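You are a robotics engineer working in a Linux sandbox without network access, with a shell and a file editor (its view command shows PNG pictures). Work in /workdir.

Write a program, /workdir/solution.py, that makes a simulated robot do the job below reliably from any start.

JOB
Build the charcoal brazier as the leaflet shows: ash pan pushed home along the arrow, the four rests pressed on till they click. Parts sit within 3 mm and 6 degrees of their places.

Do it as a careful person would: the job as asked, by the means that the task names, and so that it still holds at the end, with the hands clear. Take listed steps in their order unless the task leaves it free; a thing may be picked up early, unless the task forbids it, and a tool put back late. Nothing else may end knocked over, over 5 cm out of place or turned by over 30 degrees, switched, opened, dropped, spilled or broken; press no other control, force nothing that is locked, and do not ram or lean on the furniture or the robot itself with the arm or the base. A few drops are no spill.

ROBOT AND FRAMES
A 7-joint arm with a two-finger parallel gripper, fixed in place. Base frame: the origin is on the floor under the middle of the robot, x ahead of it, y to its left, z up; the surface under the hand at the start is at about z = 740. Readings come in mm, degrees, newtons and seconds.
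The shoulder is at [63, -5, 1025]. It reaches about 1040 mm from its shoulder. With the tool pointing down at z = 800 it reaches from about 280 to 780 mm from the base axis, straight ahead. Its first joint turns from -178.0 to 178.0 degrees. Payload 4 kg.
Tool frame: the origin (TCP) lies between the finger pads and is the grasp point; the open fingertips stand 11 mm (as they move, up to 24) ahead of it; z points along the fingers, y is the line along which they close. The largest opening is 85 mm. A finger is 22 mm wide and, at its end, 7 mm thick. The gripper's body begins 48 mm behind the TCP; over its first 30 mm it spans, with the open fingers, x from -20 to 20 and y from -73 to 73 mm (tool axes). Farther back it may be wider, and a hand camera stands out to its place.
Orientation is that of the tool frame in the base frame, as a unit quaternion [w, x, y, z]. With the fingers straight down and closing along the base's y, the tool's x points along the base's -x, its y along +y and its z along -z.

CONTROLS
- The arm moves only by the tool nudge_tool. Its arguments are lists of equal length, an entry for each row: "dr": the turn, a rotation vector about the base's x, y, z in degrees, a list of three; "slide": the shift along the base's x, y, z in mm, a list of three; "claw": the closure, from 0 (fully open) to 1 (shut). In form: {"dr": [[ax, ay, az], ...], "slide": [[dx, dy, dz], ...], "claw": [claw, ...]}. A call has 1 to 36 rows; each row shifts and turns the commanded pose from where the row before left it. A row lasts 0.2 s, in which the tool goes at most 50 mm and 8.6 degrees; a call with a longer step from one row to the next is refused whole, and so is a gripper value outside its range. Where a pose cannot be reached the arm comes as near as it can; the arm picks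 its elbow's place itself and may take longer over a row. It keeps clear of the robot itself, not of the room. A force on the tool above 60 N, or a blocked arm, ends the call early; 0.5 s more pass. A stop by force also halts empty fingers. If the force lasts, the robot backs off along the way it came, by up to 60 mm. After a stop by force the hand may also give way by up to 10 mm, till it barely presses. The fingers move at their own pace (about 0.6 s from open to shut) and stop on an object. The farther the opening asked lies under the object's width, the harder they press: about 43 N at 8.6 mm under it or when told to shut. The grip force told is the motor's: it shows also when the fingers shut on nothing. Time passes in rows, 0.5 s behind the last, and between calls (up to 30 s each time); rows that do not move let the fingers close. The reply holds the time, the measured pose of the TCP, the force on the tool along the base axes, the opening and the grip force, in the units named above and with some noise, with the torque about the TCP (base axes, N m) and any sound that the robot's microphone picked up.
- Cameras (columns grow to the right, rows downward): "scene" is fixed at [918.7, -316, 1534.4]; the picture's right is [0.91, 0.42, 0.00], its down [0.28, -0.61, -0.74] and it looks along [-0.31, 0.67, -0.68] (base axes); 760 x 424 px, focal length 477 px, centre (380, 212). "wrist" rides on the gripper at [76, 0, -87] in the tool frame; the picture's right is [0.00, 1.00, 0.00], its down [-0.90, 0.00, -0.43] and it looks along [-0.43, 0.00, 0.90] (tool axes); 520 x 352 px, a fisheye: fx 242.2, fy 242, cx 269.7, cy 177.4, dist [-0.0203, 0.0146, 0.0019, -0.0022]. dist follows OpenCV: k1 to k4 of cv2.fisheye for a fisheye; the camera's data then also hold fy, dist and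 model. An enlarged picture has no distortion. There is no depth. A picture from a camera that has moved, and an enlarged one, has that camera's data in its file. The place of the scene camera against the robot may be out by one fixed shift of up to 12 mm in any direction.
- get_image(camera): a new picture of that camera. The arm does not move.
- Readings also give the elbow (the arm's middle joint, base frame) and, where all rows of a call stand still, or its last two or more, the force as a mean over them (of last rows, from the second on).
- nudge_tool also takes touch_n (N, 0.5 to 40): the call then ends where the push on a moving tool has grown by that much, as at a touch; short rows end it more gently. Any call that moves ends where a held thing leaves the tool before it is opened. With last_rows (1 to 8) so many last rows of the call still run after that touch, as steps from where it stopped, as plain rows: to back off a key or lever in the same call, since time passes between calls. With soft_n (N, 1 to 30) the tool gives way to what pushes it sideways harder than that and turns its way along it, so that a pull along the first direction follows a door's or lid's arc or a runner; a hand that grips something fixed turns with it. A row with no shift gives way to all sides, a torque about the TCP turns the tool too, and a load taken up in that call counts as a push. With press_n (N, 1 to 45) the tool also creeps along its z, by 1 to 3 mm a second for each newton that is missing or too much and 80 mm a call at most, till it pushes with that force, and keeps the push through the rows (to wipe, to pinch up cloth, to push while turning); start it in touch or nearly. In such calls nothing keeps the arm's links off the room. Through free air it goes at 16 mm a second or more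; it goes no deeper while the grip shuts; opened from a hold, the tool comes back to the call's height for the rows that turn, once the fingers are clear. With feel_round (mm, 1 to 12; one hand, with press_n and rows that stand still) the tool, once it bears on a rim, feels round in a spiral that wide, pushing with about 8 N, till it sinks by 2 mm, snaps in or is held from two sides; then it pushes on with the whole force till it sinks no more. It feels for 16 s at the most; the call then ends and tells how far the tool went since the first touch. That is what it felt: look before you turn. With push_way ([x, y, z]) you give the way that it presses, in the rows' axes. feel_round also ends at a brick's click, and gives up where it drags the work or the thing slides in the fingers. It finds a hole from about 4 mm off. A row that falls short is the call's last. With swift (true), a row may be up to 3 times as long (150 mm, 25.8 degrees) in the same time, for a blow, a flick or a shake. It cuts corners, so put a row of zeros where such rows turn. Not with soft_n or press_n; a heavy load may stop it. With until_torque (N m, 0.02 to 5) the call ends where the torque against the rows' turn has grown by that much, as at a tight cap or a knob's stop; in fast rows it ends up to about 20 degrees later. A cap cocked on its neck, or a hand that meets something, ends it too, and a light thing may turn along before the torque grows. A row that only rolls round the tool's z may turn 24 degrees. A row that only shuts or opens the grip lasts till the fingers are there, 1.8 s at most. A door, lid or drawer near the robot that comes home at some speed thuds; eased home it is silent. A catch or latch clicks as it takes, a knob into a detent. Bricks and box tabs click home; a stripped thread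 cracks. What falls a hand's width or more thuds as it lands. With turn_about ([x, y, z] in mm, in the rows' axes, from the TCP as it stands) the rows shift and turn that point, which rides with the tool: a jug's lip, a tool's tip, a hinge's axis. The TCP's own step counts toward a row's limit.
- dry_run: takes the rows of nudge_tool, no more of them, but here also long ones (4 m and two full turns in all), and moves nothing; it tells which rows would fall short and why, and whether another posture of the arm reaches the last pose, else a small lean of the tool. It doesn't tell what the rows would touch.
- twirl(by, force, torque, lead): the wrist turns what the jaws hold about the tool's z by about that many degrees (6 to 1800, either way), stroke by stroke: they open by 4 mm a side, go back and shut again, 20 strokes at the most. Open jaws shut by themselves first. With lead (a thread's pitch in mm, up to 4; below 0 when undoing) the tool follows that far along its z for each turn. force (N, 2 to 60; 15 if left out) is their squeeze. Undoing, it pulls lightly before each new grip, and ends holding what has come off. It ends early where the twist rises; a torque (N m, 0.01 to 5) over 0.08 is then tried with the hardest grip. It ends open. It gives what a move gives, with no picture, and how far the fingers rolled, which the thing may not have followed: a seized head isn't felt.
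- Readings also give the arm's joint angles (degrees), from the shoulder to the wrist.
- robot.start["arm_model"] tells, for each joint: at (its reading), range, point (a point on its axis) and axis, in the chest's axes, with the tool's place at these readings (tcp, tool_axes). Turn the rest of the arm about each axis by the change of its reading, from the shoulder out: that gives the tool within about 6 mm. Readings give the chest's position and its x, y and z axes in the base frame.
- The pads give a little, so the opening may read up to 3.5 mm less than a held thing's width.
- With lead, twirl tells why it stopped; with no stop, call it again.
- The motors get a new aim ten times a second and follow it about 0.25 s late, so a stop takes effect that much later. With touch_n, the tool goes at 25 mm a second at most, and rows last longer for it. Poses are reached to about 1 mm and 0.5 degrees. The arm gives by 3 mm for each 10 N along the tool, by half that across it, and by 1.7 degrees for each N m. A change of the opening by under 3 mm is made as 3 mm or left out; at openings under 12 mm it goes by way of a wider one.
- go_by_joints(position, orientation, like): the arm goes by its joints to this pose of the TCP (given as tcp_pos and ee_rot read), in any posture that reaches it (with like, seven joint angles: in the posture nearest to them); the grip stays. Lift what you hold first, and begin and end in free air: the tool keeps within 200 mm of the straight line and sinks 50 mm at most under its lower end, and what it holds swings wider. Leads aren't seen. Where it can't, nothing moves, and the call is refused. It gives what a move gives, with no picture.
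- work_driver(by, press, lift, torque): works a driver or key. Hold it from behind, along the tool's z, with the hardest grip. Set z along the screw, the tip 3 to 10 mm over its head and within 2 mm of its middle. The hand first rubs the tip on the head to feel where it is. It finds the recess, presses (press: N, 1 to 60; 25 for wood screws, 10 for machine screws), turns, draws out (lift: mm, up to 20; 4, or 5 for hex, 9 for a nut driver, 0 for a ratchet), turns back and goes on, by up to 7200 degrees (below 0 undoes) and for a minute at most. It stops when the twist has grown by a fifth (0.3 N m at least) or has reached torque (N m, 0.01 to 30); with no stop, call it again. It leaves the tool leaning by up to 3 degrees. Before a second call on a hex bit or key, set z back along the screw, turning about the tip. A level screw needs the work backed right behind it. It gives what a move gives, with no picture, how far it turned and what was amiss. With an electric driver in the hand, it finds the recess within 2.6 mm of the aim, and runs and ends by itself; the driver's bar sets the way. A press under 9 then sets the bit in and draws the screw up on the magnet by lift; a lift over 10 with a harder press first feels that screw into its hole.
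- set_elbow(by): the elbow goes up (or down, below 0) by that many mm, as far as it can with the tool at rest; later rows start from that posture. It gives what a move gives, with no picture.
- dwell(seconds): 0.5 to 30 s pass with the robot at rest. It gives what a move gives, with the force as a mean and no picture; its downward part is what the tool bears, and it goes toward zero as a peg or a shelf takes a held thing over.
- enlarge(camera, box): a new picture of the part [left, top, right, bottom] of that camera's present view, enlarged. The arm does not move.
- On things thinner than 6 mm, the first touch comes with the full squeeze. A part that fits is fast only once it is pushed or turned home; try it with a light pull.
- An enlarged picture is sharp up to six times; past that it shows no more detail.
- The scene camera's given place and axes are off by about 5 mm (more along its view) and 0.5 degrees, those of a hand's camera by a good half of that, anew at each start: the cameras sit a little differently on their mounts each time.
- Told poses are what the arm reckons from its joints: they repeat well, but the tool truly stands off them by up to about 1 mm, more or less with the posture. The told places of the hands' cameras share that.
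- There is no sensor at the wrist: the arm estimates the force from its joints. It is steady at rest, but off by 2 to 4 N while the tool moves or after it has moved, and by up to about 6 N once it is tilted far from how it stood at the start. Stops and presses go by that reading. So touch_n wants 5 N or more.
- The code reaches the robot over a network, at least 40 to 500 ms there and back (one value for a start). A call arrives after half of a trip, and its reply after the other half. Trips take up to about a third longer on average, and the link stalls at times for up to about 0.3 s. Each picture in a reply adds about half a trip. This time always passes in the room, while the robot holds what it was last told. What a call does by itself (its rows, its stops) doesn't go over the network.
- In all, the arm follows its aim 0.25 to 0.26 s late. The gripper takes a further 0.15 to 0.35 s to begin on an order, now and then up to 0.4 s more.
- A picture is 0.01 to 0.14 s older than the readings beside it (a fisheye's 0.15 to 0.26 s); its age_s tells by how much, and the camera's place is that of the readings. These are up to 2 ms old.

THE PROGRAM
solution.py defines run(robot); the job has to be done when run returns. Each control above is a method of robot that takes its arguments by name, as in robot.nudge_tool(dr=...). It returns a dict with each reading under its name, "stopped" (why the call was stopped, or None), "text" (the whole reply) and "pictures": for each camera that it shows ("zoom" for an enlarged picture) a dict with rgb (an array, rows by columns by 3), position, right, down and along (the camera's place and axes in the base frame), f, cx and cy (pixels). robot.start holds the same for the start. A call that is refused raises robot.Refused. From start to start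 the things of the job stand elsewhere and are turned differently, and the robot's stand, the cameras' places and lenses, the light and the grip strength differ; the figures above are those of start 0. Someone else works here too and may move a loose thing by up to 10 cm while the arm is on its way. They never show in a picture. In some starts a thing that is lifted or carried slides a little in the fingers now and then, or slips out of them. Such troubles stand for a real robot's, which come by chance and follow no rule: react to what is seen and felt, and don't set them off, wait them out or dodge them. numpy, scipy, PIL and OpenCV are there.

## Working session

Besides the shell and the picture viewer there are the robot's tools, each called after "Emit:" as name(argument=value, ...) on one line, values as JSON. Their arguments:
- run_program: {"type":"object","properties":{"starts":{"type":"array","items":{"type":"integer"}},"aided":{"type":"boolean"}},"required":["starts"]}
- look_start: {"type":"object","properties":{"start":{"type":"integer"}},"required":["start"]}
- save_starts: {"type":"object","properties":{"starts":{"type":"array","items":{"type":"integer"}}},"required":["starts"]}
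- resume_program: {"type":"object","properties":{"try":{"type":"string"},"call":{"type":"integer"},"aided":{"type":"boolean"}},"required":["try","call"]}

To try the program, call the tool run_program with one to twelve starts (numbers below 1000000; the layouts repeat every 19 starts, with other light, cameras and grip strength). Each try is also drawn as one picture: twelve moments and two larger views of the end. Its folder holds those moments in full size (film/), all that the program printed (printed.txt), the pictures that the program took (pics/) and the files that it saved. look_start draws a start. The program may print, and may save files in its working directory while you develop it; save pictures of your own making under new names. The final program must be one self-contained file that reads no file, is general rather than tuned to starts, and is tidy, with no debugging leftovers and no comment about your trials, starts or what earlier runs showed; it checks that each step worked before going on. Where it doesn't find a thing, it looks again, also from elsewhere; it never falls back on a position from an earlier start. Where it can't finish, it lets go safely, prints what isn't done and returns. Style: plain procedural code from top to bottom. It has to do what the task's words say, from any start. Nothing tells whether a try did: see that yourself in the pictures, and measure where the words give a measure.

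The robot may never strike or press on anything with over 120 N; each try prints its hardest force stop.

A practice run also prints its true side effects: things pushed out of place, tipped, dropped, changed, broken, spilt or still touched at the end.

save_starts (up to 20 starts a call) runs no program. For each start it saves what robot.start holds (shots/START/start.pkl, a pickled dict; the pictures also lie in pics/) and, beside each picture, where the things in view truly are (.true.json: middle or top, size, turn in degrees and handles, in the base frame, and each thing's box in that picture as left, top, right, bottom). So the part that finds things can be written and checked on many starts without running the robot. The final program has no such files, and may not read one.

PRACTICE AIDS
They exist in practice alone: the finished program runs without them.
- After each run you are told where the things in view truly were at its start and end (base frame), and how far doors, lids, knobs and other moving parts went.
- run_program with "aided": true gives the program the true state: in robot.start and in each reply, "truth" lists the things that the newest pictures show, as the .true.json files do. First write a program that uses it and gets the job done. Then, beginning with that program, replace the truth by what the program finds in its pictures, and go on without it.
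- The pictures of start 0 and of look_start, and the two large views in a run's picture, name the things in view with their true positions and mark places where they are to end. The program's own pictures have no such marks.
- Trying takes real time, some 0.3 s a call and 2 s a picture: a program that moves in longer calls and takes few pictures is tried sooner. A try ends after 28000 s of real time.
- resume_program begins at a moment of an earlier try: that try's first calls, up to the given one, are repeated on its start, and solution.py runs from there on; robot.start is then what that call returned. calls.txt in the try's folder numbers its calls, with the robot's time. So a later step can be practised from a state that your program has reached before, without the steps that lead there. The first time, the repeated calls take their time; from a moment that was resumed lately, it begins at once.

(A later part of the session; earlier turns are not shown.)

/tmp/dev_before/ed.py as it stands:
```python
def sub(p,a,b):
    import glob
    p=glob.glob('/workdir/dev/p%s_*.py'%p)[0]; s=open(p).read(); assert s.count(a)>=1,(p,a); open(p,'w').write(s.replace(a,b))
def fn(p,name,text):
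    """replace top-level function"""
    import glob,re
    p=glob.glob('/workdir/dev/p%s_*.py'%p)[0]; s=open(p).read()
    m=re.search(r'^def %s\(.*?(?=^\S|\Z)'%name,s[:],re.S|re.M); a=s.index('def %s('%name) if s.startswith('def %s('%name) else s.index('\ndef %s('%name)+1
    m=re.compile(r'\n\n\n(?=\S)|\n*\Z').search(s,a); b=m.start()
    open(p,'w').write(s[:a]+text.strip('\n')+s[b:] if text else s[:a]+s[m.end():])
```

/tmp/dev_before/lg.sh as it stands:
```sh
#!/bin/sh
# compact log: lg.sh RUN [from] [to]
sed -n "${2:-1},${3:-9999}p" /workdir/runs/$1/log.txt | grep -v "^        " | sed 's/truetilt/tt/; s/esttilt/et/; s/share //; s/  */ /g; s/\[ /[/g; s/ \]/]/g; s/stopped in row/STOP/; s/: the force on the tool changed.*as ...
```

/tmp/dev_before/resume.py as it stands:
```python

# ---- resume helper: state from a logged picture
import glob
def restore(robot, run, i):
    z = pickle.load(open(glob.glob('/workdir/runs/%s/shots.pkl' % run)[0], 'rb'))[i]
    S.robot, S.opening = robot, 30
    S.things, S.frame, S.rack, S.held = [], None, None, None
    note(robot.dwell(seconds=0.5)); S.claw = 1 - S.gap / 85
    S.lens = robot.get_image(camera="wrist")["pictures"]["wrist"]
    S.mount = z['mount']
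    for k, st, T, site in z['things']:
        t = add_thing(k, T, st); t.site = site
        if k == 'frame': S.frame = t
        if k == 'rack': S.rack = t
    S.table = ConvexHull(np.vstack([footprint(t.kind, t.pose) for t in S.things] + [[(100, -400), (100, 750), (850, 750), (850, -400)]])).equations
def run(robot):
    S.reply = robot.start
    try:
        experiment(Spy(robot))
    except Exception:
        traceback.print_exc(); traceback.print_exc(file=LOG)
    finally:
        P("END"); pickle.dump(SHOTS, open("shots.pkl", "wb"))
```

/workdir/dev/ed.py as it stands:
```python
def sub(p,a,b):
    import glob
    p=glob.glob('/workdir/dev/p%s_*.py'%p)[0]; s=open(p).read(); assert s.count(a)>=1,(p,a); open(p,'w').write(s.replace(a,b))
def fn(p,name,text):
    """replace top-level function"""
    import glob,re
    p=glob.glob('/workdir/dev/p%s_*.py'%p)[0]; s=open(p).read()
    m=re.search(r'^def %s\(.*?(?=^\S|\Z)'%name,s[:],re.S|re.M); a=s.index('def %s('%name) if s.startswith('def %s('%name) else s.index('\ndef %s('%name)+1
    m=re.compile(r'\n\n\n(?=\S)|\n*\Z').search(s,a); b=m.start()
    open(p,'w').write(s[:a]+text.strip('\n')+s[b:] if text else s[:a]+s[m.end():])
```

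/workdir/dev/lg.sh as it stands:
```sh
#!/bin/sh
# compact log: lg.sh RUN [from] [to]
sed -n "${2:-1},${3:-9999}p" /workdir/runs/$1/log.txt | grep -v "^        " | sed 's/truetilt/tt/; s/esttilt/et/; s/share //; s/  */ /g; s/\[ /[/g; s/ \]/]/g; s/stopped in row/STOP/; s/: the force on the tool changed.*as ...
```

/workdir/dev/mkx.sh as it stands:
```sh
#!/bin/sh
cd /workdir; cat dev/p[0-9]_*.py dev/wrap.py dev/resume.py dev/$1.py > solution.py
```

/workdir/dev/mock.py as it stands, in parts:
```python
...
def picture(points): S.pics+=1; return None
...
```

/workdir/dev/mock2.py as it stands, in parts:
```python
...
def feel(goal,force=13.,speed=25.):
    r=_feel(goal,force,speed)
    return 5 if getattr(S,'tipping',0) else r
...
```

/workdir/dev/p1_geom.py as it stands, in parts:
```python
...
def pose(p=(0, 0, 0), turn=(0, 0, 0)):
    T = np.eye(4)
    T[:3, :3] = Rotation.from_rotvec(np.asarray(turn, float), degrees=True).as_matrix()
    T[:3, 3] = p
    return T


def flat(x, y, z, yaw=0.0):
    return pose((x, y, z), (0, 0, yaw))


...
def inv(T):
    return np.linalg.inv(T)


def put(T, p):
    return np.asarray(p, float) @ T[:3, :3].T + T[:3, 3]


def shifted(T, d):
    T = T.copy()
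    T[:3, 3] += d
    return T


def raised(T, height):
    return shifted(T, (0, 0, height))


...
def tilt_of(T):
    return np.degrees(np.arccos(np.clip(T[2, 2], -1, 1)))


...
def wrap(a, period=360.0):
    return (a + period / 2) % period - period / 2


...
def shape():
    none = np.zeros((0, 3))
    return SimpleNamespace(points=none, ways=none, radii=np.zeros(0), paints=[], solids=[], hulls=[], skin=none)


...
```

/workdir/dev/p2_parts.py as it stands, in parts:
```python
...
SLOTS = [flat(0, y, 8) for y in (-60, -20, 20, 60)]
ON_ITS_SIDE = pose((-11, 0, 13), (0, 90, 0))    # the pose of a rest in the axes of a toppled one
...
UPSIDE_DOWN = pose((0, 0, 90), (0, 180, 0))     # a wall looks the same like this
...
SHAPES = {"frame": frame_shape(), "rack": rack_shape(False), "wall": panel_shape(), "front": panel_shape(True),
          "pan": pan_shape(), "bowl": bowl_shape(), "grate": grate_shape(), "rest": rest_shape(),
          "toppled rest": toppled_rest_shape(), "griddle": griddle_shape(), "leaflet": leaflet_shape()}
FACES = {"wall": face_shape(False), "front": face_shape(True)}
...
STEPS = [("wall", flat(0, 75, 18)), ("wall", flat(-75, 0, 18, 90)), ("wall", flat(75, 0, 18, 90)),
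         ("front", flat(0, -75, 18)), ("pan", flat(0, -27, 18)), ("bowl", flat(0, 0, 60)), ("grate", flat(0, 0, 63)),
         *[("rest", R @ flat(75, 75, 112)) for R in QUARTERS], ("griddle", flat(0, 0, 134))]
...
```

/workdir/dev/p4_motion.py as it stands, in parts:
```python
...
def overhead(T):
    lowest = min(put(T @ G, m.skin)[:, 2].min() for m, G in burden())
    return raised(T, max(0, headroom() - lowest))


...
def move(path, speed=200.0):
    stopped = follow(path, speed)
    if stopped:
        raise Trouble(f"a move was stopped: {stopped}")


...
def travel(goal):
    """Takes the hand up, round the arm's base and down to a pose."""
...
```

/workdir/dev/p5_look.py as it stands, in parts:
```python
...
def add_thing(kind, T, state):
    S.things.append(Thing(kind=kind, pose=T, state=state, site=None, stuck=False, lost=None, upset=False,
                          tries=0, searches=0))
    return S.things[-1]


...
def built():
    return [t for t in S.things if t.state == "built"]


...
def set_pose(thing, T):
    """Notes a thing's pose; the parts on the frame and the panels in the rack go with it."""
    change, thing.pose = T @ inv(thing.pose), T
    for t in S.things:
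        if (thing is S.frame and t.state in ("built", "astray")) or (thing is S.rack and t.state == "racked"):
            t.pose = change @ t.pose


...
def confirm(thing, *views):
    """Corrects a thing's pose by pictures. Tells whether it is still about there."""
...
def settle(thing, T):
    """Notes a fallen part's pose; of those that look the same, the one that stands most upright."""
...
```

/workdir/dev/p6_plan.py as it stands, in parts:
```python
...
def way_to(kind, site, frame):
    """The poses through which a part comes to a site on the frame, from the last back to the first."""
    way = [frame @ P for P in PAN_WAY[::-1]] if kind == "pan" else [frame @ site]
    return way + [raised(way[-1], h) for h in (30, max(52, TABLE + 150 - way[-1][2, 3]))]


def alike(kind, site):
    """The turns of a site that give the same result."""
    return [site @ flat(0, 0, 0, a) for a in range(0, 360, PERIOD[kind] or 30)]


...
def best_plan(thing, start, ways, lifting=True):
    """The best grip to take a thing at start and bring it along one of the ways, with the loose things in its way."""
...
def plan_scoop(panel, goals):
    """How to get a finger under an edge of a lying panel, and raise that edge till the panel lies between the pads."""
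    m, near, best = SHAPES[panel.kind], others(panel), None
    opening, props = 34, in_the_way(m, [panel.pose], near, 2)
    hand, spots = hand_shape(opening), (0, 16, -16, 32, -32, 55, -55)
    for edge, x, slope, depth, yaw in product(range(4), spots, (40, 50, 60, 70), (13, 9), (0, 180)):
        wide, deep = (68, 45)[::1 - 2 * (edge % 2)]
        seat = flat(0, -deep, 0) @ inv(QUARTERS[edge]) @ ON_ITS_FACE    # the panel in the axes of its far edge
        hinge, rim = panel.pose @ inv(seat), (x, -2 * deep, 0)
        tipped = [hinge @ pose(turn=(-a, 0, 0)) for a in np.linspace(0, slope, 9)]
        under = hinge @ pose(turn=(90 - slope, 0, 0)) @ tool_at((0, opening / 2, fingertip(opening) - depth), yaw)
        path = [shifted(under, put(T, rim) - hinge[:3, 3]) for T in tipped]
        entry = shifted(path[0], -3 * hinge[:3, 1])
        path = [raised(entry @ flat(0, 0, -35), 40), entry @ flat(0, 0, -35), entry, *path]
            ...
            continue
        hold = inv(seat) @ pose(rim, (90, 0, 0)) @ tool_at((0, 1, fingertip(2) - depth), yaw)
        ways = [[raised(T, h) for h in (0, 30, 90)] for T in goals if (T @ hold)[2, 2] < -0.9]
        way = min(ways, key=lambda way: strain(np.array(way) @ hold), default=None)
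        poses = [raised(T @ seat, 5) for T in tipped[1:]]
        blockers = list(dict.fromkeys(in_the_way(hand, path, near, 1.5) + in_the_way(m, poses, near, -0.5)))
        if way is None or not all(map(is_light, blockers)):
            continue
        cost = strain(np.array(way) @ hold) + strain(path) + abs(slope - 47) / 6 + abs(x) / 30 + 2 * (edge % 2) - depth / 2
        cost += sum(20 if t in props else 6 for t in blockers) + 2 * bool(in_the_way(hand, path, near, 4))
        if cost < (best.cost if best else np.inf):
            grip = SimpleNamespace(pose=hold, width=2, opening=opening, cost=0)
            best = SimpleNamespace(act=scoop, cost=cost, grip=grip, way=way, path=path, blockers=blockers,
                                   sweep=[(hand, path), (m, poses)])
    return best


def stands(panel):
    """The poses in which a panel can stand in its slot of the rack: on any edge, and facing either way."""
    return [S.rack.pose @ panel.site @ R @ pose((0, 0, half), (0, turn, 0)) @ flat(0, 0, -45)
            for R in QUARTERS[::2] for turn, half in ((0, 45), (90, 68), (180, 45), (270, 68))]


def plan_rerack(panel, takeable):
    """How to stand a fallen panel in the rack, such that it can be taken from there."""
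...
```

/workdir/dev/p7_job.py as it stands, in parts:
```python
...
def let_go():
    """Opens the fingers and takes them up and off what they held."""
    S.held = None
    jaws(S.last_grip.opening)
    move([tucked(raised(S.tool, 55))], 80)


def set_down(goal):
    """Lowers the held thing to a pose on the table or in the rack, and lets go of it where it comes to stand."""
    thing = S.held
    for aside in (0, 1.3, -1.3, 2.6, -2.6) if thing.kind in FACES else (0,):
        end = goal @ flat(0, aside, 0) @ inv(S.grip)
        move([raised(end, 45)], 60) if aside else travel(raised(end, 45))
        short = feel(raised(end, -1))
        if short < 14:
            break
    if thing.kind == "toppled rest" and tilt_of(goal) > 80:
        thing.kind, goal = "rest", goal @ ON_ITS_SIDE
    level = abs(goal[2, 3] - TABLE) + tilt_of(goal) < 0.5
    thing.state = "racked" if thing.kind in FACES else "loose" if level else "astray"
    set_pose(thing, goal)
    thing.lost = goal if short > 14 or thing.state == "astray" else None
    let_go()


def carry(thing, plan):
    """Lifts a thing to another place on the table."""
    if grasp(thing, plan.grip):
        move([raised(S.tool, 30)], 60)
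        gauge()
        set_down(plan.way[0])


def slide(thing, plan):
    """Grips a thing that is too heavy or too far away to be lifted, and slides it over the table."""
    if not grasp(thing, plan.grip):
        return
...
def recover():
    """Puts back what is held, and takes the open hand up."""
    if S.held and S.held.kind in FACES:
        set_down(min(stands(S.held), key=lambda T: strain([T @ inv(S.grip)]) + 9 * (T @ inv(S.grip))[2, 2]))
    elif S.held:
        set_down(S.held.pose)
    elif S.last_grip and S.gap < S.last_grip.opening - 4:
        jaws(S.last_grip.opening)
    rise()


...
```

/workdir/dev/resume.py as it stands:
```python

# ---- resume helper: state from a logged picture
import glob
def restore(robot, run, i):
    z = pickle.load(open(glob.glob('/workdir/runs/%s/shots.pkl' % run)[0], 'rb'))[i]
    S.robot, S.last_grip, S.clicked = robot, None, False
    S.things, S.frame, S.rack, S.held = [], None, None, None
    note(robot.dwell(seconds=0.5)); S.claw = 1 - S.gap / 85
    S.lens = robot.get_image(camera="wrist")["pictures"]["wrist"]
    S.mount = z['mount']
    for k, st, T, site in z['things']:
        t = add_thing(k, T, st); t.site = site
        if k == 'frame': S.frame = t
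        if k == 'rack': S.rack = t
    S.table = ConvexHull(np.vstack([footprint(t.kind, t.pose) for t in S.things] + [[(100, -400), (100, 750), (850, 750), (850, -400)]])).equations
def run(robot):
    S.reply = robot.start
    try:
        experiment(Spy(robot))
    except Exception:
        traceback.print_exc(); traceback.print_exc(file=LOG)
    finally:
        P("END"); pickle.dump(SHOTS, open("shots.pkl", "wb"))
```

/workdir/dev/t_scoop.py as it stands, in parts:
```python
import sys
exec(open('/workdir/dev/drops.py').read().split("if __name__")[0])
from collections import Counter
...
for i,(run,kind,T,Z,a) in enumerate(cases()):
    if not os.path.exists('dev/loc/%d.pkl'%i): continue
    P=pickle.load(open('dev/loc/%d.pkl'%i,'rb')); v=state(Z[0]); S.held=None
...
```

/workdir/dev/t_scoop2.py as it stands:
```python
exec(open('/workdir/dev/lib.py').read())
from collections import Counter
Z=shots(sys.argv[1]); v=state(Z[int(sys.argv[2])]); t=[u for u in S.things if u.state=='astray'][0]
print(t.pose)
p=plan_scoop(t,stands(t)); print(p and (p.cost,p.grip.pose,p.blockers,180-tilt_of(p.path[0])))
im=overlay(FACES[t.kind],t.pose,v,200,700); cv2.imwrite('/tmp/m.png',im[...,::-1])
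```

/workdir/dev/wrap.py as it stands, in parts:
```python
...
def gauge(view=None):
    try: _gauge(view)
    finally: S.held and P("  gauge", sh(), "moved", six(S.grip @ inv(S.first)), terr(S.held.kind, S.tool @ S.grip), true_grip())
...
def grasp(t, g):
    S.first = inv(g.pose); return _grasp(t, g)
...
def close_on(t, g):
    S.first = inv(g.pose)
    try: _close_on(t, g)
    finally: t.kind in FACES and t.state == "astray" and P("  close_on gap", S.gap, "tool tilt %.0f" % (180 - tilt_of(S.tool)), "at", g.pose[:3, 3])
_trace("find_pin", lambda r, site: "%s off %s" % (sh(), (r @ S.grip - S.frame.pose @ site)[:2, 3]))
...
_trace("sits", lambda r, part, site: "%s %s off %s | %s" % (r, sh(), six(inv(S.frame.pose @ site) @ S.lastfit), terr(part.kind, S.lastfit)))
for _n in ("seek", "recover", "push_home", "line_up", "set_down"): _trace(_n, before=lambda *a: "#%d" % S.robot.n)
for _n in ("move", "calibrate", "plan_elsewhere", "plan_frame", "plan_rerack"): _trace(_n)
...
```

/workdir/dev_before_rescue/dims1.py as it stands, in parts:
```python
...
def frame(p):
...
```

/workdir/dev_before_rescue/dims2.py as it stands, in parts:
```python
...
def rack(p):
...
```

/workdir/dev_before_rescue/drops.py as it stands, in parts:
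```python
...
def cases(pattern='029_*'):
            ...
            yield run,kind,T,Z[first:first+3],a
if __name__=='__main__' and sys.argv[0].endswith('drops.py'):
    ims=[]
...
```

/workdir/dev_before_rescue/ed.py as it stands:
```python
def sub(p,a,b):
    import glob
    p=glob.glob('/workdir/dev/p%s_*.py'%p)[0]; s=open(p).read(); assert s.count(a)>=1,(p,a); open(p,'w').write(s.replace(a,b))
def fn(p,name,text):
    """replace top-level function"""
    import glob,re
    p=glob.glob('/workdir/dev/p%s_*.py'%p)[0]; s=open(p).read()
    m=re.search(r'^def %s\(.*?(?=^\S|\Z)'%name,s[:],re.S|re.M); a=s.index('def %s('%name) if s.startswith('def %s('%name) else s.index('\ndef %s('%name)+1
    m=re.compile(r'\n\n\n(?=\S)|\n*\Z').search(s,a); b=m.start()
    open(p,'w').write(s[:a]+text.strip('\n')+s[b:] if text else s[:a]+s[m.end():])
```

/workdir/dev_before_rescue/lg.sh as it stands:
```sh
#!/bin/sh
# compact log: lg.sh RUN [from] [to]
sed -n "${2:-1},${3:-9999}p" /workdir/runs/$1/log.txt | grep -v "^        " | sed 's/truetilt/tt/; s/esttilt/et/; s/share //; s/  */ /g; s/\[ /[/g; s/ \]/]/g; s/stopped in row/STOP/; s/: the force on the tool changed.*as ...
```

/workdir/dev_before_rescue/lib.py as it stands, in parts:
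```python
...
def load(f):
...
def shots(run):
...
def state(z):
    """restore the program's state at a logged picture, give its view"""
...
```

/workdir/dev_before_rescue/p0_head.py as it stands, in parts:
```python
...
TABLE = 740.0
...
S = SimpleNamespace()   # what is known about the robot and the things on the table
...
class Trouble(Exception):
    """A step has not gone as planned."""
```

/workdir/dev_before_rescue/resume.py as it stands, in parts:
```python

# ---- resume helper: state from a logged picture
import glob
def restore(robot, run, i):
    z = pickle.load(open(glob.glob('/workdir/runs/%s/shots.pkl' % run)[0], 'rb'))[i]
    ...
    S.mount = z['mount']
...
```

Emit:
resume_program(try="033_start62", call=97, aided=true)

```text
start 62: the program ran to its end; ended at 238 s after 19 calls; force stops 0; side effects: none; picture: runs/034_start62/film.png
truly, at the start (base frame, mm): brazier frame middle [665.0, 15.0, 803.0], turned -101.0 degrees; brazier front middle [413.0, 280.0, 793.0], turned -90.0 degrees; brazier wall middle [453.0, 280.0, 793.0], turned -90.0 degrees; brazier wall middle [497.0, 280.0, 793.0], turned -90.0 degrees; brazier wall middle [537.0, 280.0, 793.0], turned -90.0 degrees; ash pan middle [459.0, -98.0, 757.0], turned -15.0 degrees; fire bowl middle [839.0, 336.0, 775.0], turned -178.0 degrees; fire grate middle [469.0, -302.0, 756.0], turned -87.0 degrees; round griddle middle [650.0, -367.0, 760.0], turned -169.0 degrees; griddle rest middle [427.0, 446.0, 755.0], turned 102.0 degrees; griddle rest middle [495.0, 474.0, 755.0], turned 152.0 degrees; griddle rest middle [633.0, 197.0, 755.0], turned -49.0 degrees; griddle rest middle [408.0, -434.0, 755.0], turned 88.0 degrees
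truly, at the end (base frame, mm): brazier frame middle [665.0, 15.0, 803.0], turned -101.0 degrees; brazier front middle [413.0, 280.0, 793.0], turned -90.0 degrees; brazier wall middle [739.0, 0.0, 803.0], turned -101.0 degrees; brazier wall middle [704.0, 138.0, 752.0], turned -178.0 degrees; brazier wall middle [537.0, 280.0, 793.0], turned -90.0 degrees; ash pan middle [459.0, -98.0, 757.0], turned -15.0 degrees; fire bowl middle [839.0, 336.0, 775.0], turned -178.0 degrees; fire grate middle [469.0, -302.0, 756.0], turned -87.0 degrees; round griddle middle [650.0, -367.0, 760.0], turned -169.0 degrees; griddle rest middle [427.0, 446.0, 755.0], turned 102.0 degrees; griddle rest middle [495.0, 474.0, 755.0], turned 152.0 degrees; griddle rest middle [633.0, 198.0, 755.0], turned -46.0 degrees; griddle rest middle [408.0, -434.0, 755.0], turned 88.0 degrees; charcoal brazier leaflet middle [932.0, -164.0, 873.0], turned -94.0 degrees
entry tcp [631.1 138.6 774.4] gap 33.5 F [0.9, -0.4, 0.6] ([699.0, 136.0, 752.0], 79, -178.0)
0 tcp [634.9 138.  774.3] gap 34.1 F [0.6, 0.9, -0.3] ([699.0, 136.0, 752.0], 79, -178.0)
1 tcp [635.  139.8 778.2] gap 34.1 F [-1.6, 0.8, -2.5] ([700.0, 137.0, 752.0], 79, -179.0)
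2 tcp [636.2 140.2 783.8] gap 34.1 F [-0.1, 0.2, -1.1] ([704.0, 138.0, 752.0], 80, -178.0)
3 tcp [636.4 140.8 788.7] gap 34.1 F [0.7, 1.6, -1.9] ([704.0, 138.0, 752.0], 80, -178.0)
4 tcp [639.1 143.5 803.3] gap 34.1 F [-0.9, 0.5, -0.3] ([704.0, 138.0, 752.0], 80, -178.0)
```

```bash
cd /workdir && sed -n '92,101p' runs/033_start62/calls.txt; cat > dev/strip.py <<'E'
import sys,pickle,cv2,numpy as np,glob
Z=pickle.load(open(glob.glob('/workdir/runs/%s*/shots.pkl'%sys.argv[1])[0],'rb')); idx=eval(sys.argv[2]) if len(sys.argv)>2 else range(len(Z)); K=int(sys.argv[3]) if len(sys.argv)>3 else 400
ims=[]
for i in idx:
    im=cv2.imdecode(Z[i]['rgb'],1)[...,::-1]; s=K/max(im.shape[:2]); im=cv2.resize(im,None,fx=s,fy=s,interpolation=cv2.INTER_AREA); o=np.zeros((K,K,3),np.uint8); o[:im.shape[0],:im.shape[1]]=im[:K,:K]; cv2.putText(o,str(i),(3,18),0,.6,(0,0,255),2); ims.append(o)
n=min(len(ims),1600//K); ims+=[ims[0]*0]*(-len(ims)%n); cv2.imwrite('/tmp/m.png',np.vstack([np.hstack(ims[k:k+n]) for k in range(0,len(ims),n)]))
E
python dev/strip.py 034
```

```text
92 205.0 s nudge_tool
93 206.4 s dwell
94 206.7 s enlarge
95 213.2 s nudge_tool
96 215.5 s nudge_tool
97 217.7 s nudge_tool
98 222.8 s nudge_tool
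99 224.2 s nudge_tool
100 225.7 s nudge_tool
101 226.9 s nudge_tool
```

View /tmp/m.png

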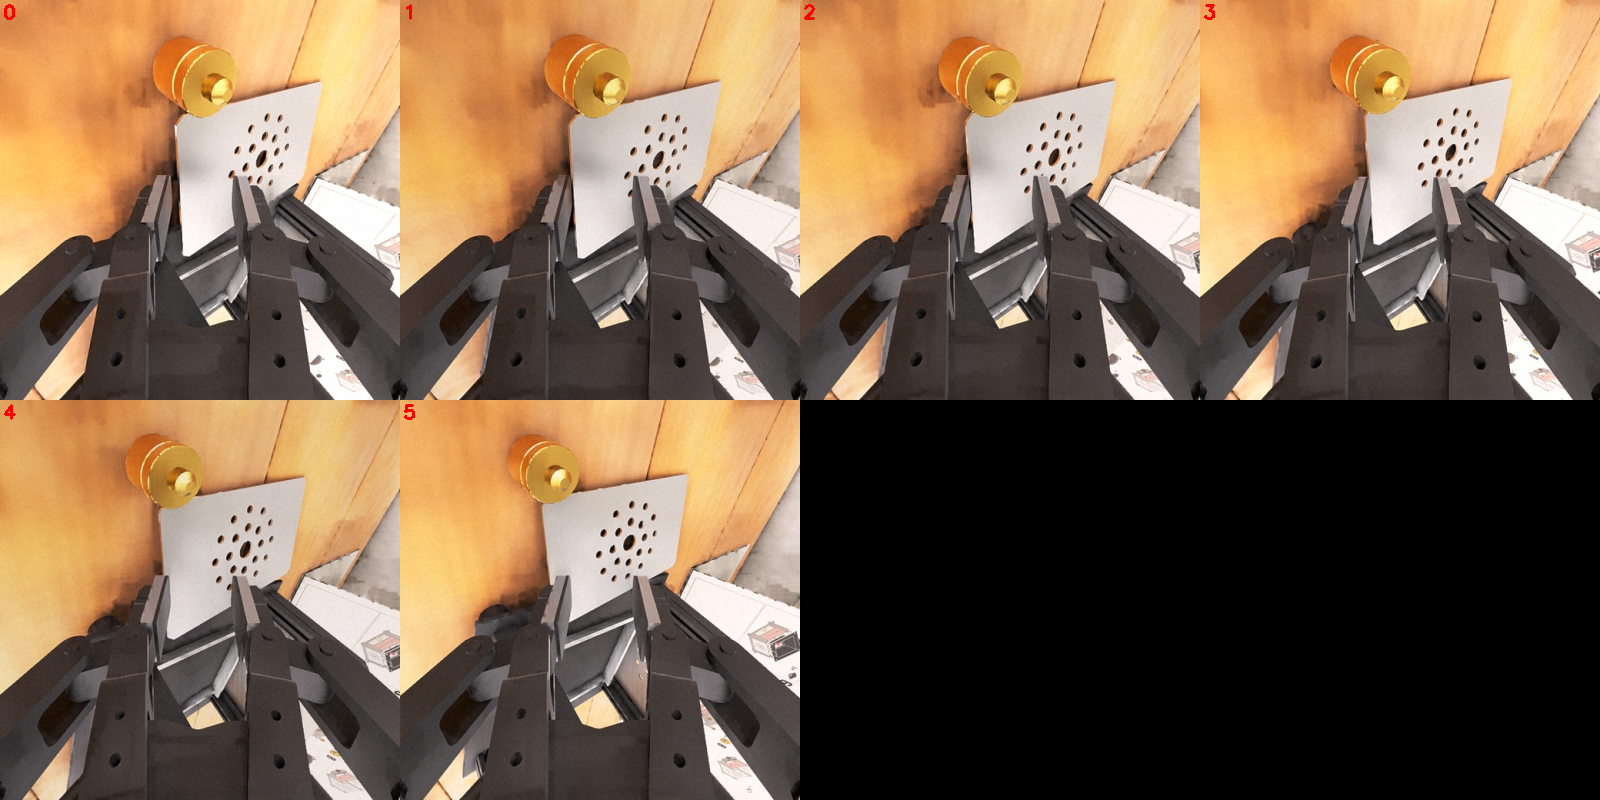

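```bash
cd /workdir && export OMP_NUM_THREADS=1 && python - <<'E'
import sys; sys.path.insert(0,'dev')
from ed import *
sub(6,"(40, 50, 60, 70), (13, 9)","(30, 35, 40, 45), (13, 9)")
sub(6,"abs(slope - 47) / 6","slope / 3")
E
cat > dev/t_scoop3.py <<'E'
exec(open('/workdir/dev/drops.py').read().split("if __name__")[0])
for i,(run,kind,T,Z,a) in enumerate(cases()):
    if not os.path.exists('dev/loc/%d.pkl'%i) or kind not in FACES: continue
    P=pickle.load(open('dev/loc/%d.pkl'%i,'rb')); v=state(Z[0]); S.held=None
    P=shifted(P,a['centre']-put(P,SHAPES[kind].middle))
    t=add_thing(kind,P,'astray'); settle(t,P)
    if tilt_of(t.pose)<55: continue
    t.site=next(s for s in SLOTS if not any(u.state=='racked' and np.allclose(u.site,s) for u in S.things))
    site=next(s for k,s in STEPS if k==kind and not any(np.linalg.norm(b.site[:3,3]-s[:3,3])<5 for b in built()))
    ways=[way_to(kind,s,S.frame.pose) for s in alike(kind,site)]
    tk=lambda T: bool(best_plan(t,T,ways) or kind=='wall' and best_plan(t,T@UPSIDE_DOWN,ways))
    try: p=plan_rerack(t,tk); print(i,run,'call',Z[0]['call'],kind,p.act.__name__,'%.1f'%p.cost,p.grip.pose[:3,3],[b.kind for b in p.blockers], 'tilt %.0f'%(180-tilt_of(p.path[0])) if p.act is scoop else '')
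    except Trouble as e: print(i,kind,e)
E
python dev/t_scoop3.py; python dev/t_scoop2.py 033_start62 7
```

```text
0 029_start57 call 109 wall scoop 40.6 [  0.  -0. 105.] ['pan', 'rest'] tilt 44
7 029_start58 call 110 wall scoop 10.4 [-32.  -0. 101.] [] tilt 18
15 wall the wall lies where the fingers can't get hold of it
21 029_start62 call 68 wall scoop 15.0 [-83.  -0.  45.] [] tilt 44
26 wall the wall lies where the fingers can't get hold of it
27 wall the wall lies where the fingers can't get hold of it
28 wall the wall lies where the fingers can't get hold of it
35 029_start65 call 68 wall scoop 14.6 [  0.  -0. 101.] ['bowl'] tilt 56
42 029_start66 call 125 front scoop 5.6 [-79.  -0.  45.] [] tilt 60
47 front the front lies where the fingers can't get hold of it
[[  1.     0.03   0.03 696.14]
 [  0.03   0.19  -0.98 180.48]
 [ -0.04   0.98   0.19 743.55]
 [  0.     0.     0.     1.  ]]
(np.float64(14.656110996443488), array([[  0.,   0.,   1., -83.],
       [  0.,   1.,  -0.,  -0.],
       [ -1.,   0.,   0.,  45.],
       [  0.,   0.,   0.,   1.]]), [], np.float64(43.72931425809159))
```

```bash
cd /workdir && dev/mkx.sh exp8
```

```text
(no output)
```

Emit:
resume_program(try="029_start66", call=124, aided=true)

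```text
start 66: the program ran to its end; ended at 548 s after 158 calls; force stops 0; side effects: none; picture: runs/035_start66/film.png
truly, at the start (base frame, mm): brazier frame middle [610.0, -64.0, 803.0], turned -79.0 degrees; brazier front middle [363.0, 180.0, 793.0], turned -90.0 degrees; brazier wall middle [403.0, 180.0, 793.0], turned -90.0 degrees; brazier wall middle [447.0, 180.0, 793.0], turned -90.0 degrees; brazier wall middle [487.0, 180.0, 793.0], turned -90.0 degrees; ash pan middle [408.0, -121.0, 757.0], turned 92.0 degrees; fire bowl middle [716.0, 150.0, 775.0], turned 3.0 degrees; fire grate middle [472.0, -247.0, 756.0], turned -89.0 degrees; round griddle middle [579.0, -414.0, 760.0], turned 173.0 degrees; griddle rest middle [604.0, 335.0, 755.0], turned -41.0 degrees; griddle rest middle [570.0, 143.0, 755.0], turned 32.0 degrees; griddle rest middle [504.0, 349.0, 755.0], turned -125.0 degrees; griddle rest middle [412.0, -514.0, 755.0], turned 155.0 degrees
truly, at the end (base frame, mm): brazier frame middle [610.0, -64.0, 803.0], turned -79.0 degrees; brazier front middle [574.0, 169.0, 741.0], turned 3.0 degrees; brazier wall middle [683.0, -48.0, 803.0], turned -79.0 degrees; brazier wall middle [594.0, 10.0, 803.0], turned -168.0 degrees; brazier wall middle [624.0, -137.0, 803.0], turned -169.0 degrees; ash pan middle [408.0, -121.0, 757.0], turned 92.0 degrees; fire bowl middle [791.0, 150.0, 775.0], turned 3.0 degrees; fire grate middle [472.0, -247.0, 756.0], turned -89.0 degrees; round griddle middle [579.0, -414.0, 760.0], turned 173.0 degrees; griddle rest middle [604.0, 335.0, 755.0], turned -41.0 degrees; griddle rest middle [572.0, 142.0, 755.0], turned 26.0 degrees; griddle rest middle [504.0, 349.0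, 755.0], turned -125.0 degrees
029_start66 front 28 0.20000000000001705
Trying again: the fingers have not closed on the front
Trying again: the fingers have not closed on the front
Trying again: the front lies where the fingers can't get hold of it
Trying again: the front lies where the fingers can't get hold of it
Trying again: the front lies where the fingers can't get hold of it
Trying again: the front lies where the fingers can't get hold of it
Trying again: the front lies where the fingers can't get hold of it
Trying again: the front lies where the fingers can't get hold of it
Trying again: the front lies where the fingers can't get hold of it
Trying again: the front lies where the fingers can't get hold of it
Traceback (most recent call last):
  File "solution.py", line 2064, in run
    experiment(Spy(robot))
    ~~~~~~~~~~^^^^^^^^^^^^
  File "solution.py", line 2091, in experiment
    persist(kind, site)
    ~~~~~~~^^^^^^^^^^^^
  File "solution.py", line 1916, in persist
    if install(kind, site):
       ~~~~~~~^^^^^^^^^^^^
  File "solution.py", line 1991, in g
    r = f(*a, **k)
  File "solution.py", line 1879, in install
    site = fetch(kind, site)
  File "solution.py", line 1843, in fetch
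    shift(part, plan_rerack(part, takeable) if kind in FACES else plan_elsewhere(part, handy))
                ~~~~~~~~~~~^^^^^^^^^^^^^^^^
  File "solution.py", line 1991, in g
    r = f(*a, **k)
  File "solution.py", line 1461, in plan_rerack
    raise Trouble(f"the {panel.kind} lies where the fingers can't get hold of it")
<run_path>.Trouble: the front lies where the fingers can't get hold of it
```

```bash
cd /workdir; dev/lg.sh 035_start66 | grep -v '^ File\|^ [~^a-z]' | head -60
```

```text
 194 install ======== front #2
 194 find_fallen #2 pic0
 229 settle front astray pic5 0.87 at [440.8 141. 769.4] err [-0.2 0. 0.4] yaw -0.0 tt 90 et 89.5
 250 confirm rest True pic6 [0.72] err [-0.1 0.1 -1.3] yaw -0.0 tt 0 et 0.0
 250 confirm rest True pic6 [0.76] err [-0.1 0.7 -1.3] yaw -0.0 tt 0 et 0.0
 250 confirm rest True pic6 [0.75] err [-0.1 1.3 -1.2] yaw 0.0 tt 0 et 0.0
 250 find_fallen front astray err [-0.2 0. 0.4] yaw -0.0 tt 90 et 89.5
 250 shift #23 front scoop 101mm 133deg blockers []
 256 confirm front True pic7 [0.8] err [-0.1 0.2 0.5] yaw 0.0 tt 90 et 90.0
 265 #31 rows 8 tcp [414.4 76.4 787.6] F [2. 2.6 -0.1] gap 34.1 touch 10 
 268 feel short -0.3
 272 close_on gap 2.4 tool tilt 60 at [-79. -0. 45.]
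 275 gauge pic8 [0.72, 0.7] moved [1.9 -0.2 0.5 -1.8 -0.3 0.4] err [-1.1 -4.9 2.1] yaw -31.9 tt 89 et 89.9 TRUEoff [0.6 1.7 5.8]
 275 set_down #36
 283 #40 rows 10 tcp [486.4 178.2 920.9] F [1.4 0.4 2.2] gap 1.9 touch 13.0 STOP 7 touch much a 
 285 feel short 26.5
 286 #42 rows 10 tcp [484.6 178.3 920.4] F [1.2 -0.2 1.6] gap 1.9 touch 13.0 STOP 8 touch much a 
 288 feel short 26.3
 289 #44 rows 10 tcp [486.8 177.2 920.5] F [1.6 -0.8 1.] gap 1.9 touch 13.0 STOP 7 touch much a 
 291 feel short 26.5
 292 #46 rows 10 tcp [483.3 178.3 920.2] F [1.5 0.4 1.8] gap 1.9 touch 13.0 STOP 7 touch much a 
 295 feel short 25.6
 296 #48 rows 10 tcp [488. 177.7 920.1] F [0.6 -0.3 2.2] gap 1.9 touch 13.0 STOP 7 touch much a 
 298 feel short 25.9
 301 install ======== front #50
 301 find_fallen #50 pic9
 336 settle front astray pic14 0.9 at [559. 179.8 755.5] err [-0. -0.2 -0.5] yaw 12.3 tt 90 et 89.9
 358 confirm rest True pic15 [0.73] err [0.5 0.2 -1.3] yaw -0.0 tt 0 et 0.0
 358 confirm rest True pic15 [0.92] err [0.8 0.9 -1.3] yaw -0.0 tt 0 et 0.0
 358 confirm rest True pic15 [0.72] err [-1.1 0.9 -1.2] yaw 0.0 tt 0 et 0.0
 358 find_fallen front astray err [-0. -0.2 -0.5] yaw 12.3 tt 90 et 89.9
 358 shift #71 front scoop 88mm 113deg blockers ['bowl']
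 362 confirm bowl True pic16 [0.81] err [0.3 0.7 -0.] yaw -0.2 tt 0 et 0.0
 362 confirm rest True pic16 [0.89] err [0.7 0.7 -1.3] yaw 0.0 tt 0 et 0.0
 362 shift #74 bowl carry 75mm 0deg blockers []
 372 spot bowl True pic17 [0.74, 0.74] err [0. 0.5 -0.] yaw -0.2 tt 0 et 0.0
 373 #81 rows 9 tcp [630.3 146.5 818.4] F [1.4 0.4 1.1] gap 24.0 touch 13.0 
 376 feel short 0.8
 377 grasp bowl True gap 4.1 lean 0 j1-az -22 j2 60 j7 50 F 21
 380 gauge pic18 [0.77, 0.78] moved [-0.6 0.6 1. 1.6 0.4 -0.1] err [0.7 -0.1 -0.6] yaw -0.2 tt 2 et 1.8 TRUEoff [0. -1.2 2.7]
 380 set_down #85
 385 #89 rows 10 tcp [705.1 146.7 818.4] F [1.8 1.1 -1.6] gap 4.1 touch 13.0 
 388 feel short 0.4
 391 install ======== front #91
 391 shift #91 front scoop 88mm 113deg blockers []
 398 confirm front True pic19 [0.9] err [0.3 -0.4 0.2] yaw 12.4 tt 90 et 90.3
 405 #100 rows 8 tcp [531.3 221.7 779.3] F [-0.5 -4.4 0.5] gap 34.1 touch 10 
 407 feel short -0.5
 412 close_on gap 0.0 tool tilt 46 at [32. -0. 101.]
 412 !! shift #102 the fingers have not closed on the front
 412 recover #102
 415 install ======== front #104
 415 find_fallen #104 pic20
 426 confirm frame True pic22 [0.69] err [-0. 0.4 -2.] yaw 0.4 tt 0 et 0.0
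 449 settle front astray pic25 0.8 at [564.1 170.3 755.1] err [0.1 0.3 -0.9] yaw 11.3 tt 90 et 89.7
 469 confirm bowl True pic26 [0.86] err [0. 0.6 -0.] yaw -0.2 tt 0 et 0.0
 469 confirm rest True pic26 [0.9] err [0.7 0.1 -1.2] yaw 0.0 tt 0 et 0.0
 469 confirm rest True pic26 [0.66] err [-0.6 0.3 -1.2] yaw 0.0 tt 0 et 0.0
 469 find_fallen front astray err [0.1 0.3 -0.9] yaw 11.3 tt 90 et 89.7
 469 shift #125 front scoop 98mm 112deg blockers []
```

```bash
cd /workdir && export OMP_NUM_THREADS=1 && python - <<'E'
import sys; sys.path.insert(0,'dev')
from ed import *
sub(6,"(30, 35, 40, 45), (13, 9)","(25, 30, 35, 40, 45), (18, 13, 9)")
sub(6,"opening, props = 34,","opening, props = 32,")
fn(7,'set_down','''
def set_down(goal):
    """Lowers the held thing to a pose on the table, and lets go of it where it comes to stand."""
    thing, end = S.held, goal @ inv(S.grip)
    travel(raised(end, 45))
    short = feel(raised(end, -1))
    if thing.kind == "toppled rest" and tilt_of(goal) > 80:
        thing.kind, goal = "rest", goal @ ON_ITS_SIDE
    level = abs(goal[2, 3] - TABLE) + tilt_of(goal) < 0.5
    thing.state, thing.lost = ("loose", None) if level and short < 14 else ("astray", goal)
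    set_pose(thing, goal)
    let_go()


def put_in_rack(goal):
    """Stands the held panel in its slot of the rack."""
    panel, stand = S.held, inv(S.rack.pose) @ goal
    travel(overhead(goal @ inv(S.grip)))
    view = picture(put(S.rack.pose, SHAPES["rack"].bounds))
    confirm(S.rack, view)
    gauge()
    for aside in (0, 1.3, -1.3, 2.6, -2.6, 3.9, -3.9):
        end = S.rack.pose @ stand @ flat(0, aside, 0) @ inv(S.grip)
        move([raised(end, 35)], 60)
        if feel(raised(end, -1)) < 14:
            panel.state, panel.pose = "racked", S.rack.pose @ stand
            return let_go()
    raise Trouble(f"the {panel.kind} does not go into the rack")
''')
fn(7,'carry','''
def carry(thing, plan):
    """Lifts a thing to another place on the table, or a panel into the rack."""
    if grasp(thing, plan.grip):
        move([raised(S.tool, 30)], 60)
        gauge()
        put_in_rack(plan.way[0]) if thing.kind in FACES else set_down(plan.way[0])
''')
sub(7,'''    move([raised(S.tool, 30)], 60)
    gauge()
    set_down(plan.way[0])


def shift''','''    put_in_rack(plan.way[0])


def shift''')
sub(7,"        set_down(min(stands(S.held)","        put_in_rack(min(stands(S.held)")
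s=open('dev/wrap.py').read().replace('"line_up", "set_down")','"line_up", "set_down", "put_in_rack")'); open('dev/wrap.py','w').write(s)
E
dev/mkx.sh exp8; python dev/strip.py 035 "[7,8]" 600
```

```text
(no output)
```

Emit:
resume_program(try="029_start66", call=124, aided=true)

```text
start 66: the program ran to its end; ended at 327 s after 68 calls; force stops 0; side effects: none; picture: runs/036_start66/film.png
truly, at the start (base frame, mm): brazier frame middle [610.0, -64.0, 803.0], turned -79.0 degrees; brazier front middle [363.0, 180.0, 793.0], turned -90.0 degrees; brazier wall middle [403.0, 180.0, 793.0], turned -90.0 degrees; brazier wall middle [447.0, 180.0, 793.0], turned -90.0 degrees; brazier wall middle [487.0, 180.0, 793.0], turned -90.0 degrees; ash pan middle [408.0, -121.0, 757.0], turned 92.0 degrees; fire bowl middle [716.0, 150.0, 775.0], turned 3.0 degrees; fire grate middle [472.0, -247.0, 756.0], turned -89.0 degrees; round griddle middle [579.0, -414.0, 760.0], turned 173.0 degrees; griddle rest middle [604.0, 335.0, 755.0], turned -41.0 degrees; griddle rest middle [570.0, 143.0, 755.0], turned 32.0 degrees; griddle rest middle [504.0, 349.0, 755.0], turned -125.0 degrees; griddle rest middle [412.0, -514.0, 755.0], turned 155.0 degrees
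truly, at the end (base frame, mm): brazier frame middle [610.0, -64.0, 803.0], turned -79.0 degrees; brazier front middle [537.0, -79.0, 803.0], turned 101.0 degrees; brazier wall middle [683.0, -48.0, 803.0], turned -79.0 degrees; brazier wall middle [594.0, 10.0, 803.0], turned -168.0 degrees; brazier wall middle [624.0, -137.0, 803.0], turned -169.0 degrees; ash pan middle [408.0, -121.0, 757.0], turned 92.0 degrees; fire bowl middle [716.0, 150.0, 775.0], turned 3.0 degrees; fire grate middle [472.0, -247.0, 756.0], turned -89.0 degrees; round griddle middle [579.0, -414.0, 760.0], turned 173.0 degrees; griddle rest middle [604.0, 335.0, 755.0], turned -41.0 degrees; griddle rest middle [570.0, 143.0, 755.0], turned 32.0 degrees; griddle rest middle [504.0, 349.0, 755.0], turned -125.0 degrees; charcoal brazier leaflet middle [869.0, -291.0, 873.0], turned -89.0 degrees
029_start66 front 28 0.20000000000001705
DONE
```

```bash
cd /workdir; dev/lg.sh 036_start66 | grep -v '^ File\|^ [~^a-z]\|confirm rest' | head -60
```

```text
 194 install ======== front #2
 194 find_fallen #2 pic0
 229 settle front astray pic5 0.85 at [440.8 141. 769.6] err [-0.2 0. 0.6] yaw -0.1 tt 90 et 89.9
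 246 find_fallen front astray err [-0.2 0. 0.6] yaw -0.1 tt 90 et 89.9
 246 shift #23 front scoop 100mm 133deg blockers []
 254 confirm front True pic7 [0.78] err [0.3 -0.2 0.4] yaw -0.1 tt 90 et 90.1
 262 #30 rows 8 tcp [415.7 78.6 784.9] F [3.9 0.4 0.2] gap 31.9 touch 10 
 264 feel short -0.5
 269 close_on gap 1.9 tool tilt 65 at [-74. -0. 45.]
 269 put_in_rack #32
 276 confirm rack True pic8 [0.99] -
 278 gauge pic9 [0.68, 0.78] moved [-2.4 0.2 6.5 -0. 0.1 0.] err [0. -1.2 0.6] yaw 15.1 tt 91 et 90.3 TRUEoff [-1.1 0.2 7.]
 280 #40 rows 8 tcp [486. 181.6 898.4] F [0.9 0. 5.5] gap 1.9 touch 13.0 
 283 feel short 3.3
 286 install ======== front #42
 293 confirm front True pic10 [0.9] err [3.8 -0.6 -0.] yaw 89.9 tt 90 et 90.0
 294 #49 rows 9 tcp [484.7 219.5 824.3] F [-1.2 -2.8 1.8] gap 22.1 touch 13.0 
 297 feel short 0.7
 298 grasp front True gap 1.9 lean 36 j1-az -4 j2 66 j7 28 F 18
 301 gauge pic11 [0.82, 0.86] moved [-0. 0.1 0.4 0.1 0. -0.1] err [0.4 0.3 -0.5] yaw 56.0 tt 90 et 89.9 TRUEoff [-0.6 -0.3 0.3]
 301 line_up #53
 310 confirm frame True pic12 [0.84] err [-0.6 0.5 -2.] yaw 0.4 tt 0 et 0.0
 312 gauge pic13 [0.86, 0.96] moved [-0.2 0.1 1.1 -0.2 -0. -0.2] err [-0.8 -0.8 -0.9] yaw 0.4 tt 0 et 0.3 TRUEoff [-0.2 -0.7 0.]
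 314 #62 rows 25 tcp [534.7 -71.3 844.3] F [0.7 -1.5 2.9] gap 1.9 touch 13.0 
 319 feel short 2.6
 327 confirm frame True pic14 [0.82] err [-0.4 0.4 -2.] yaw 0.5 tt 0 et 0.0
 327 sits True pic14 [0.88] off [0.3 0.5 1.4 -0.2 0.1 -0.] | err [-0.3 0.3 1.4] yaw 0.5 tt 0 et 0.2
 327 END
```

```bash
cd /workdir
python - <<'E'
exec(open('/workdir/dev/drops.py').read().split("if __name__")[0])
print('; '.join('%d %s s%s c%d'%(i,kind,run[-2:],Z[0]['call']-1) for i,(run,kind,T,Z,a) in enumerate(cases())))
E
cat > dev/lx.sh <<'E'
#!/bin/sh
# short log of a resumed experiment
for r in "$@"; do d=$(basename $(ls -d /workdir/runs/$r*)); echo "== $d"; /workdir/dev/lg.sh $d | grep -v '^ File\|^ [~^a-z]\|confirm .* True\|spot .* True\| rows .*touch [0-9.]* $\|feel short -\?[0-2]\.\|line_up\|Traceback\|recover #\|find_fallen [a-z]' | cut -c1-150 | head -${N:-26}; done
E
chmod +x dev/lx.sh
```

```text
0 wall s57 c108; 1 grate s57 c170; 2 rest s57 c197; 3 rest s57 c227; 4 rest s57 c284; 5 griddle s57 c310; 6 wall s58 c85; 7 wall s58 c109; 8 wall s58 c133; 9 front s58 c157; 10 pan s58 c187; 11 grate s59 c123; 12 rest s59 c174; 13 rest s59 c201; 14 rest s59 c228; 15 wall s60 c107; 16 grate s60 c179; 17 rest s60 c209; 18 rest s60 c270; 19 rest s60 c300; 20 griddle s60 c327; 21 wall s62 c67; 22 wall s62 c90; 23 front s62 c114; 24 pan s62 c143; 25 bowl s62 c188; 26 wall s63 c86; 27 wall s63 c110; 28 wall s63 c133; 29 front s63 c156; 30 pan s63 c185; 31 wall s64 c86; 32 wall s64 c109; 33 pan s64 c165; 34 bowl s64 c192; 35 wall s65 c67; 36 grate s65 c287; 37 rest s65 c313; 38 rest s65 c340; 39 griddle s65 c443; 40 wall s66 c70; 41 wall s66 c100; 42 front s66 c124; 43 pan s66 c154; 44 bowl s66 c181; 45 wall s68 c112; 46 wall s68 c136; 47 front s68 c160; 48 pan s68 c214
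```

Emit:
resume_program(try="029_start58", call=109, aided=true)

```text
start 58: the program ran to its end; ended at 324 s after 55 calls; force stops 0; side effects: none; picture: runs/037_start58/film.png
truly, at the start (base frame, mm): brazier frame middle [500.0, 496.0, 803.0], turned 46.0 degrees; brazier front middle [165.0, 419.0, 793.0], turned -45.0 degrees; brazier wall middle [193.0, 448.0, 793.0], turned -45.0 degrees; brazier wall middle [224.0, 479.0, 793.0], turned -45.0 degrees; brazier wall middle [252.0, 507.0, 793.0], turned -45.0 degrees; ash pan middle [574.0, 278.0, 757.0], turned -27.0 degrees; fire bowl middle [443.0, 768.0, 775.0], turned -105.0 degrees; fire grate middle [363.0, 348.0, 756.0], turned 12.0 degrees; round griddle middle [782.0, 129.0, 760.0], turned -65.0 degrees; griddle rest middle [44.0, 633.0, 755.0], turned -123.0 degrees; griddle rest middle [201.0, 736.0, 755.0], turned 22.0 degrees; griddle rest middle [336.0, 570.0, 755.0], turned -48.0 degrees; griddle rest middle [558.0, 78.0, 755.0], turned -67.0 degrees
truly, at the end (base frame, mm): brazier frame middle [469.0, 492.0, 803.0], turned 21.0 degrees; brazier front middle [165.0, 419.0, 793.0], turned -45.0 degrees; brazier wall middle [443.0, 563.0, 803.0], turned -159.0 degrees; brazier wall middle [307.0, 519.0, 757.0], turned -45.0 degrees; brazier wall middle [249.0, 504.0, 793.0], turned -45.0 degrees; ash pan middle [574.0, 278.0, 757.0], turned -27.0 degrees; fire bowl middle [443.0, 768.0, 775.0], turned -105.0 degrees; fire grate middle [361.0, 344.0, 756.0], turned 9.0 degrees; round griddle middle [782.0, 129.0, 760.0], turned -65.0 degrees; griddle rest middle [44.0, 633.0, 755.0], turned -123.0 degrees; griddle rest middle [201.0, 736.0, 755.0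], turned 22.0 degrees; griddle rest middle [319.0, 585.0, 755.0], turned -54.0 degrees; griddle rest middle [558.0, 78.0, 755.0], turned -67.0 degrees
029_start58 wall 22 0.10000000000013642
Trying again: the wall has left the fingers
Trying again: the wall lies where the fingers can't get hold of it
Trying again: the wall lies where the fingers can't get hold of it
Trying again: the wall lies where the fingers can't get hold of it
Trying again: the wall lies where the fingers can't get hold of it
Trying again: the wall lies where the fingers can't get hold of it
Trying again: the wall lies where the fingers can't get hold of it
Trying again: the wall lies where the fingers can't get hold of it
Trying again: the wall lies where the fingers can't get hold of it
Trying again: the wall lies where the fingers can't get hold of it
Traceback (most recent call last):
  File "solution.py", line 2073, in run
    experiment(Spy(robot))
    ~~~~~~~~~~^^^^^^^^^^^^
  File "solution.py", line 2100, in experiment
    persist(kind, site)
    ~~~~~~~^^^^^^^^^^^^
  File "solution.py", line 1925, in persist
    if install(kind, site):
       ~~~~~~~^^^^^^^^^^^^
  File "solution.py", line 2000, in g
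    r = f(*a, **k)
  File "solution.py", line 1888, in install
    site = fetch(kind, site)
  File "solution.py", line 1852, in fetch
    shift(part, plan_rerack(part, takeable) if kind in FACES else plan_elsewhere(part, handy))
                ~~~~~~~~~~~^^^^^^^^^^^^^^^^
  File "solution.py", line 2000, in g
    r = f(*a, **k)
  File "solution.py", line 1461, in plan_rerack
    raise Trouble(f"the {panel.kind} lies where the fingers can't get hold of it")
<run_path>.Trouble: the wall lies where the fingers can't get hold of it
```

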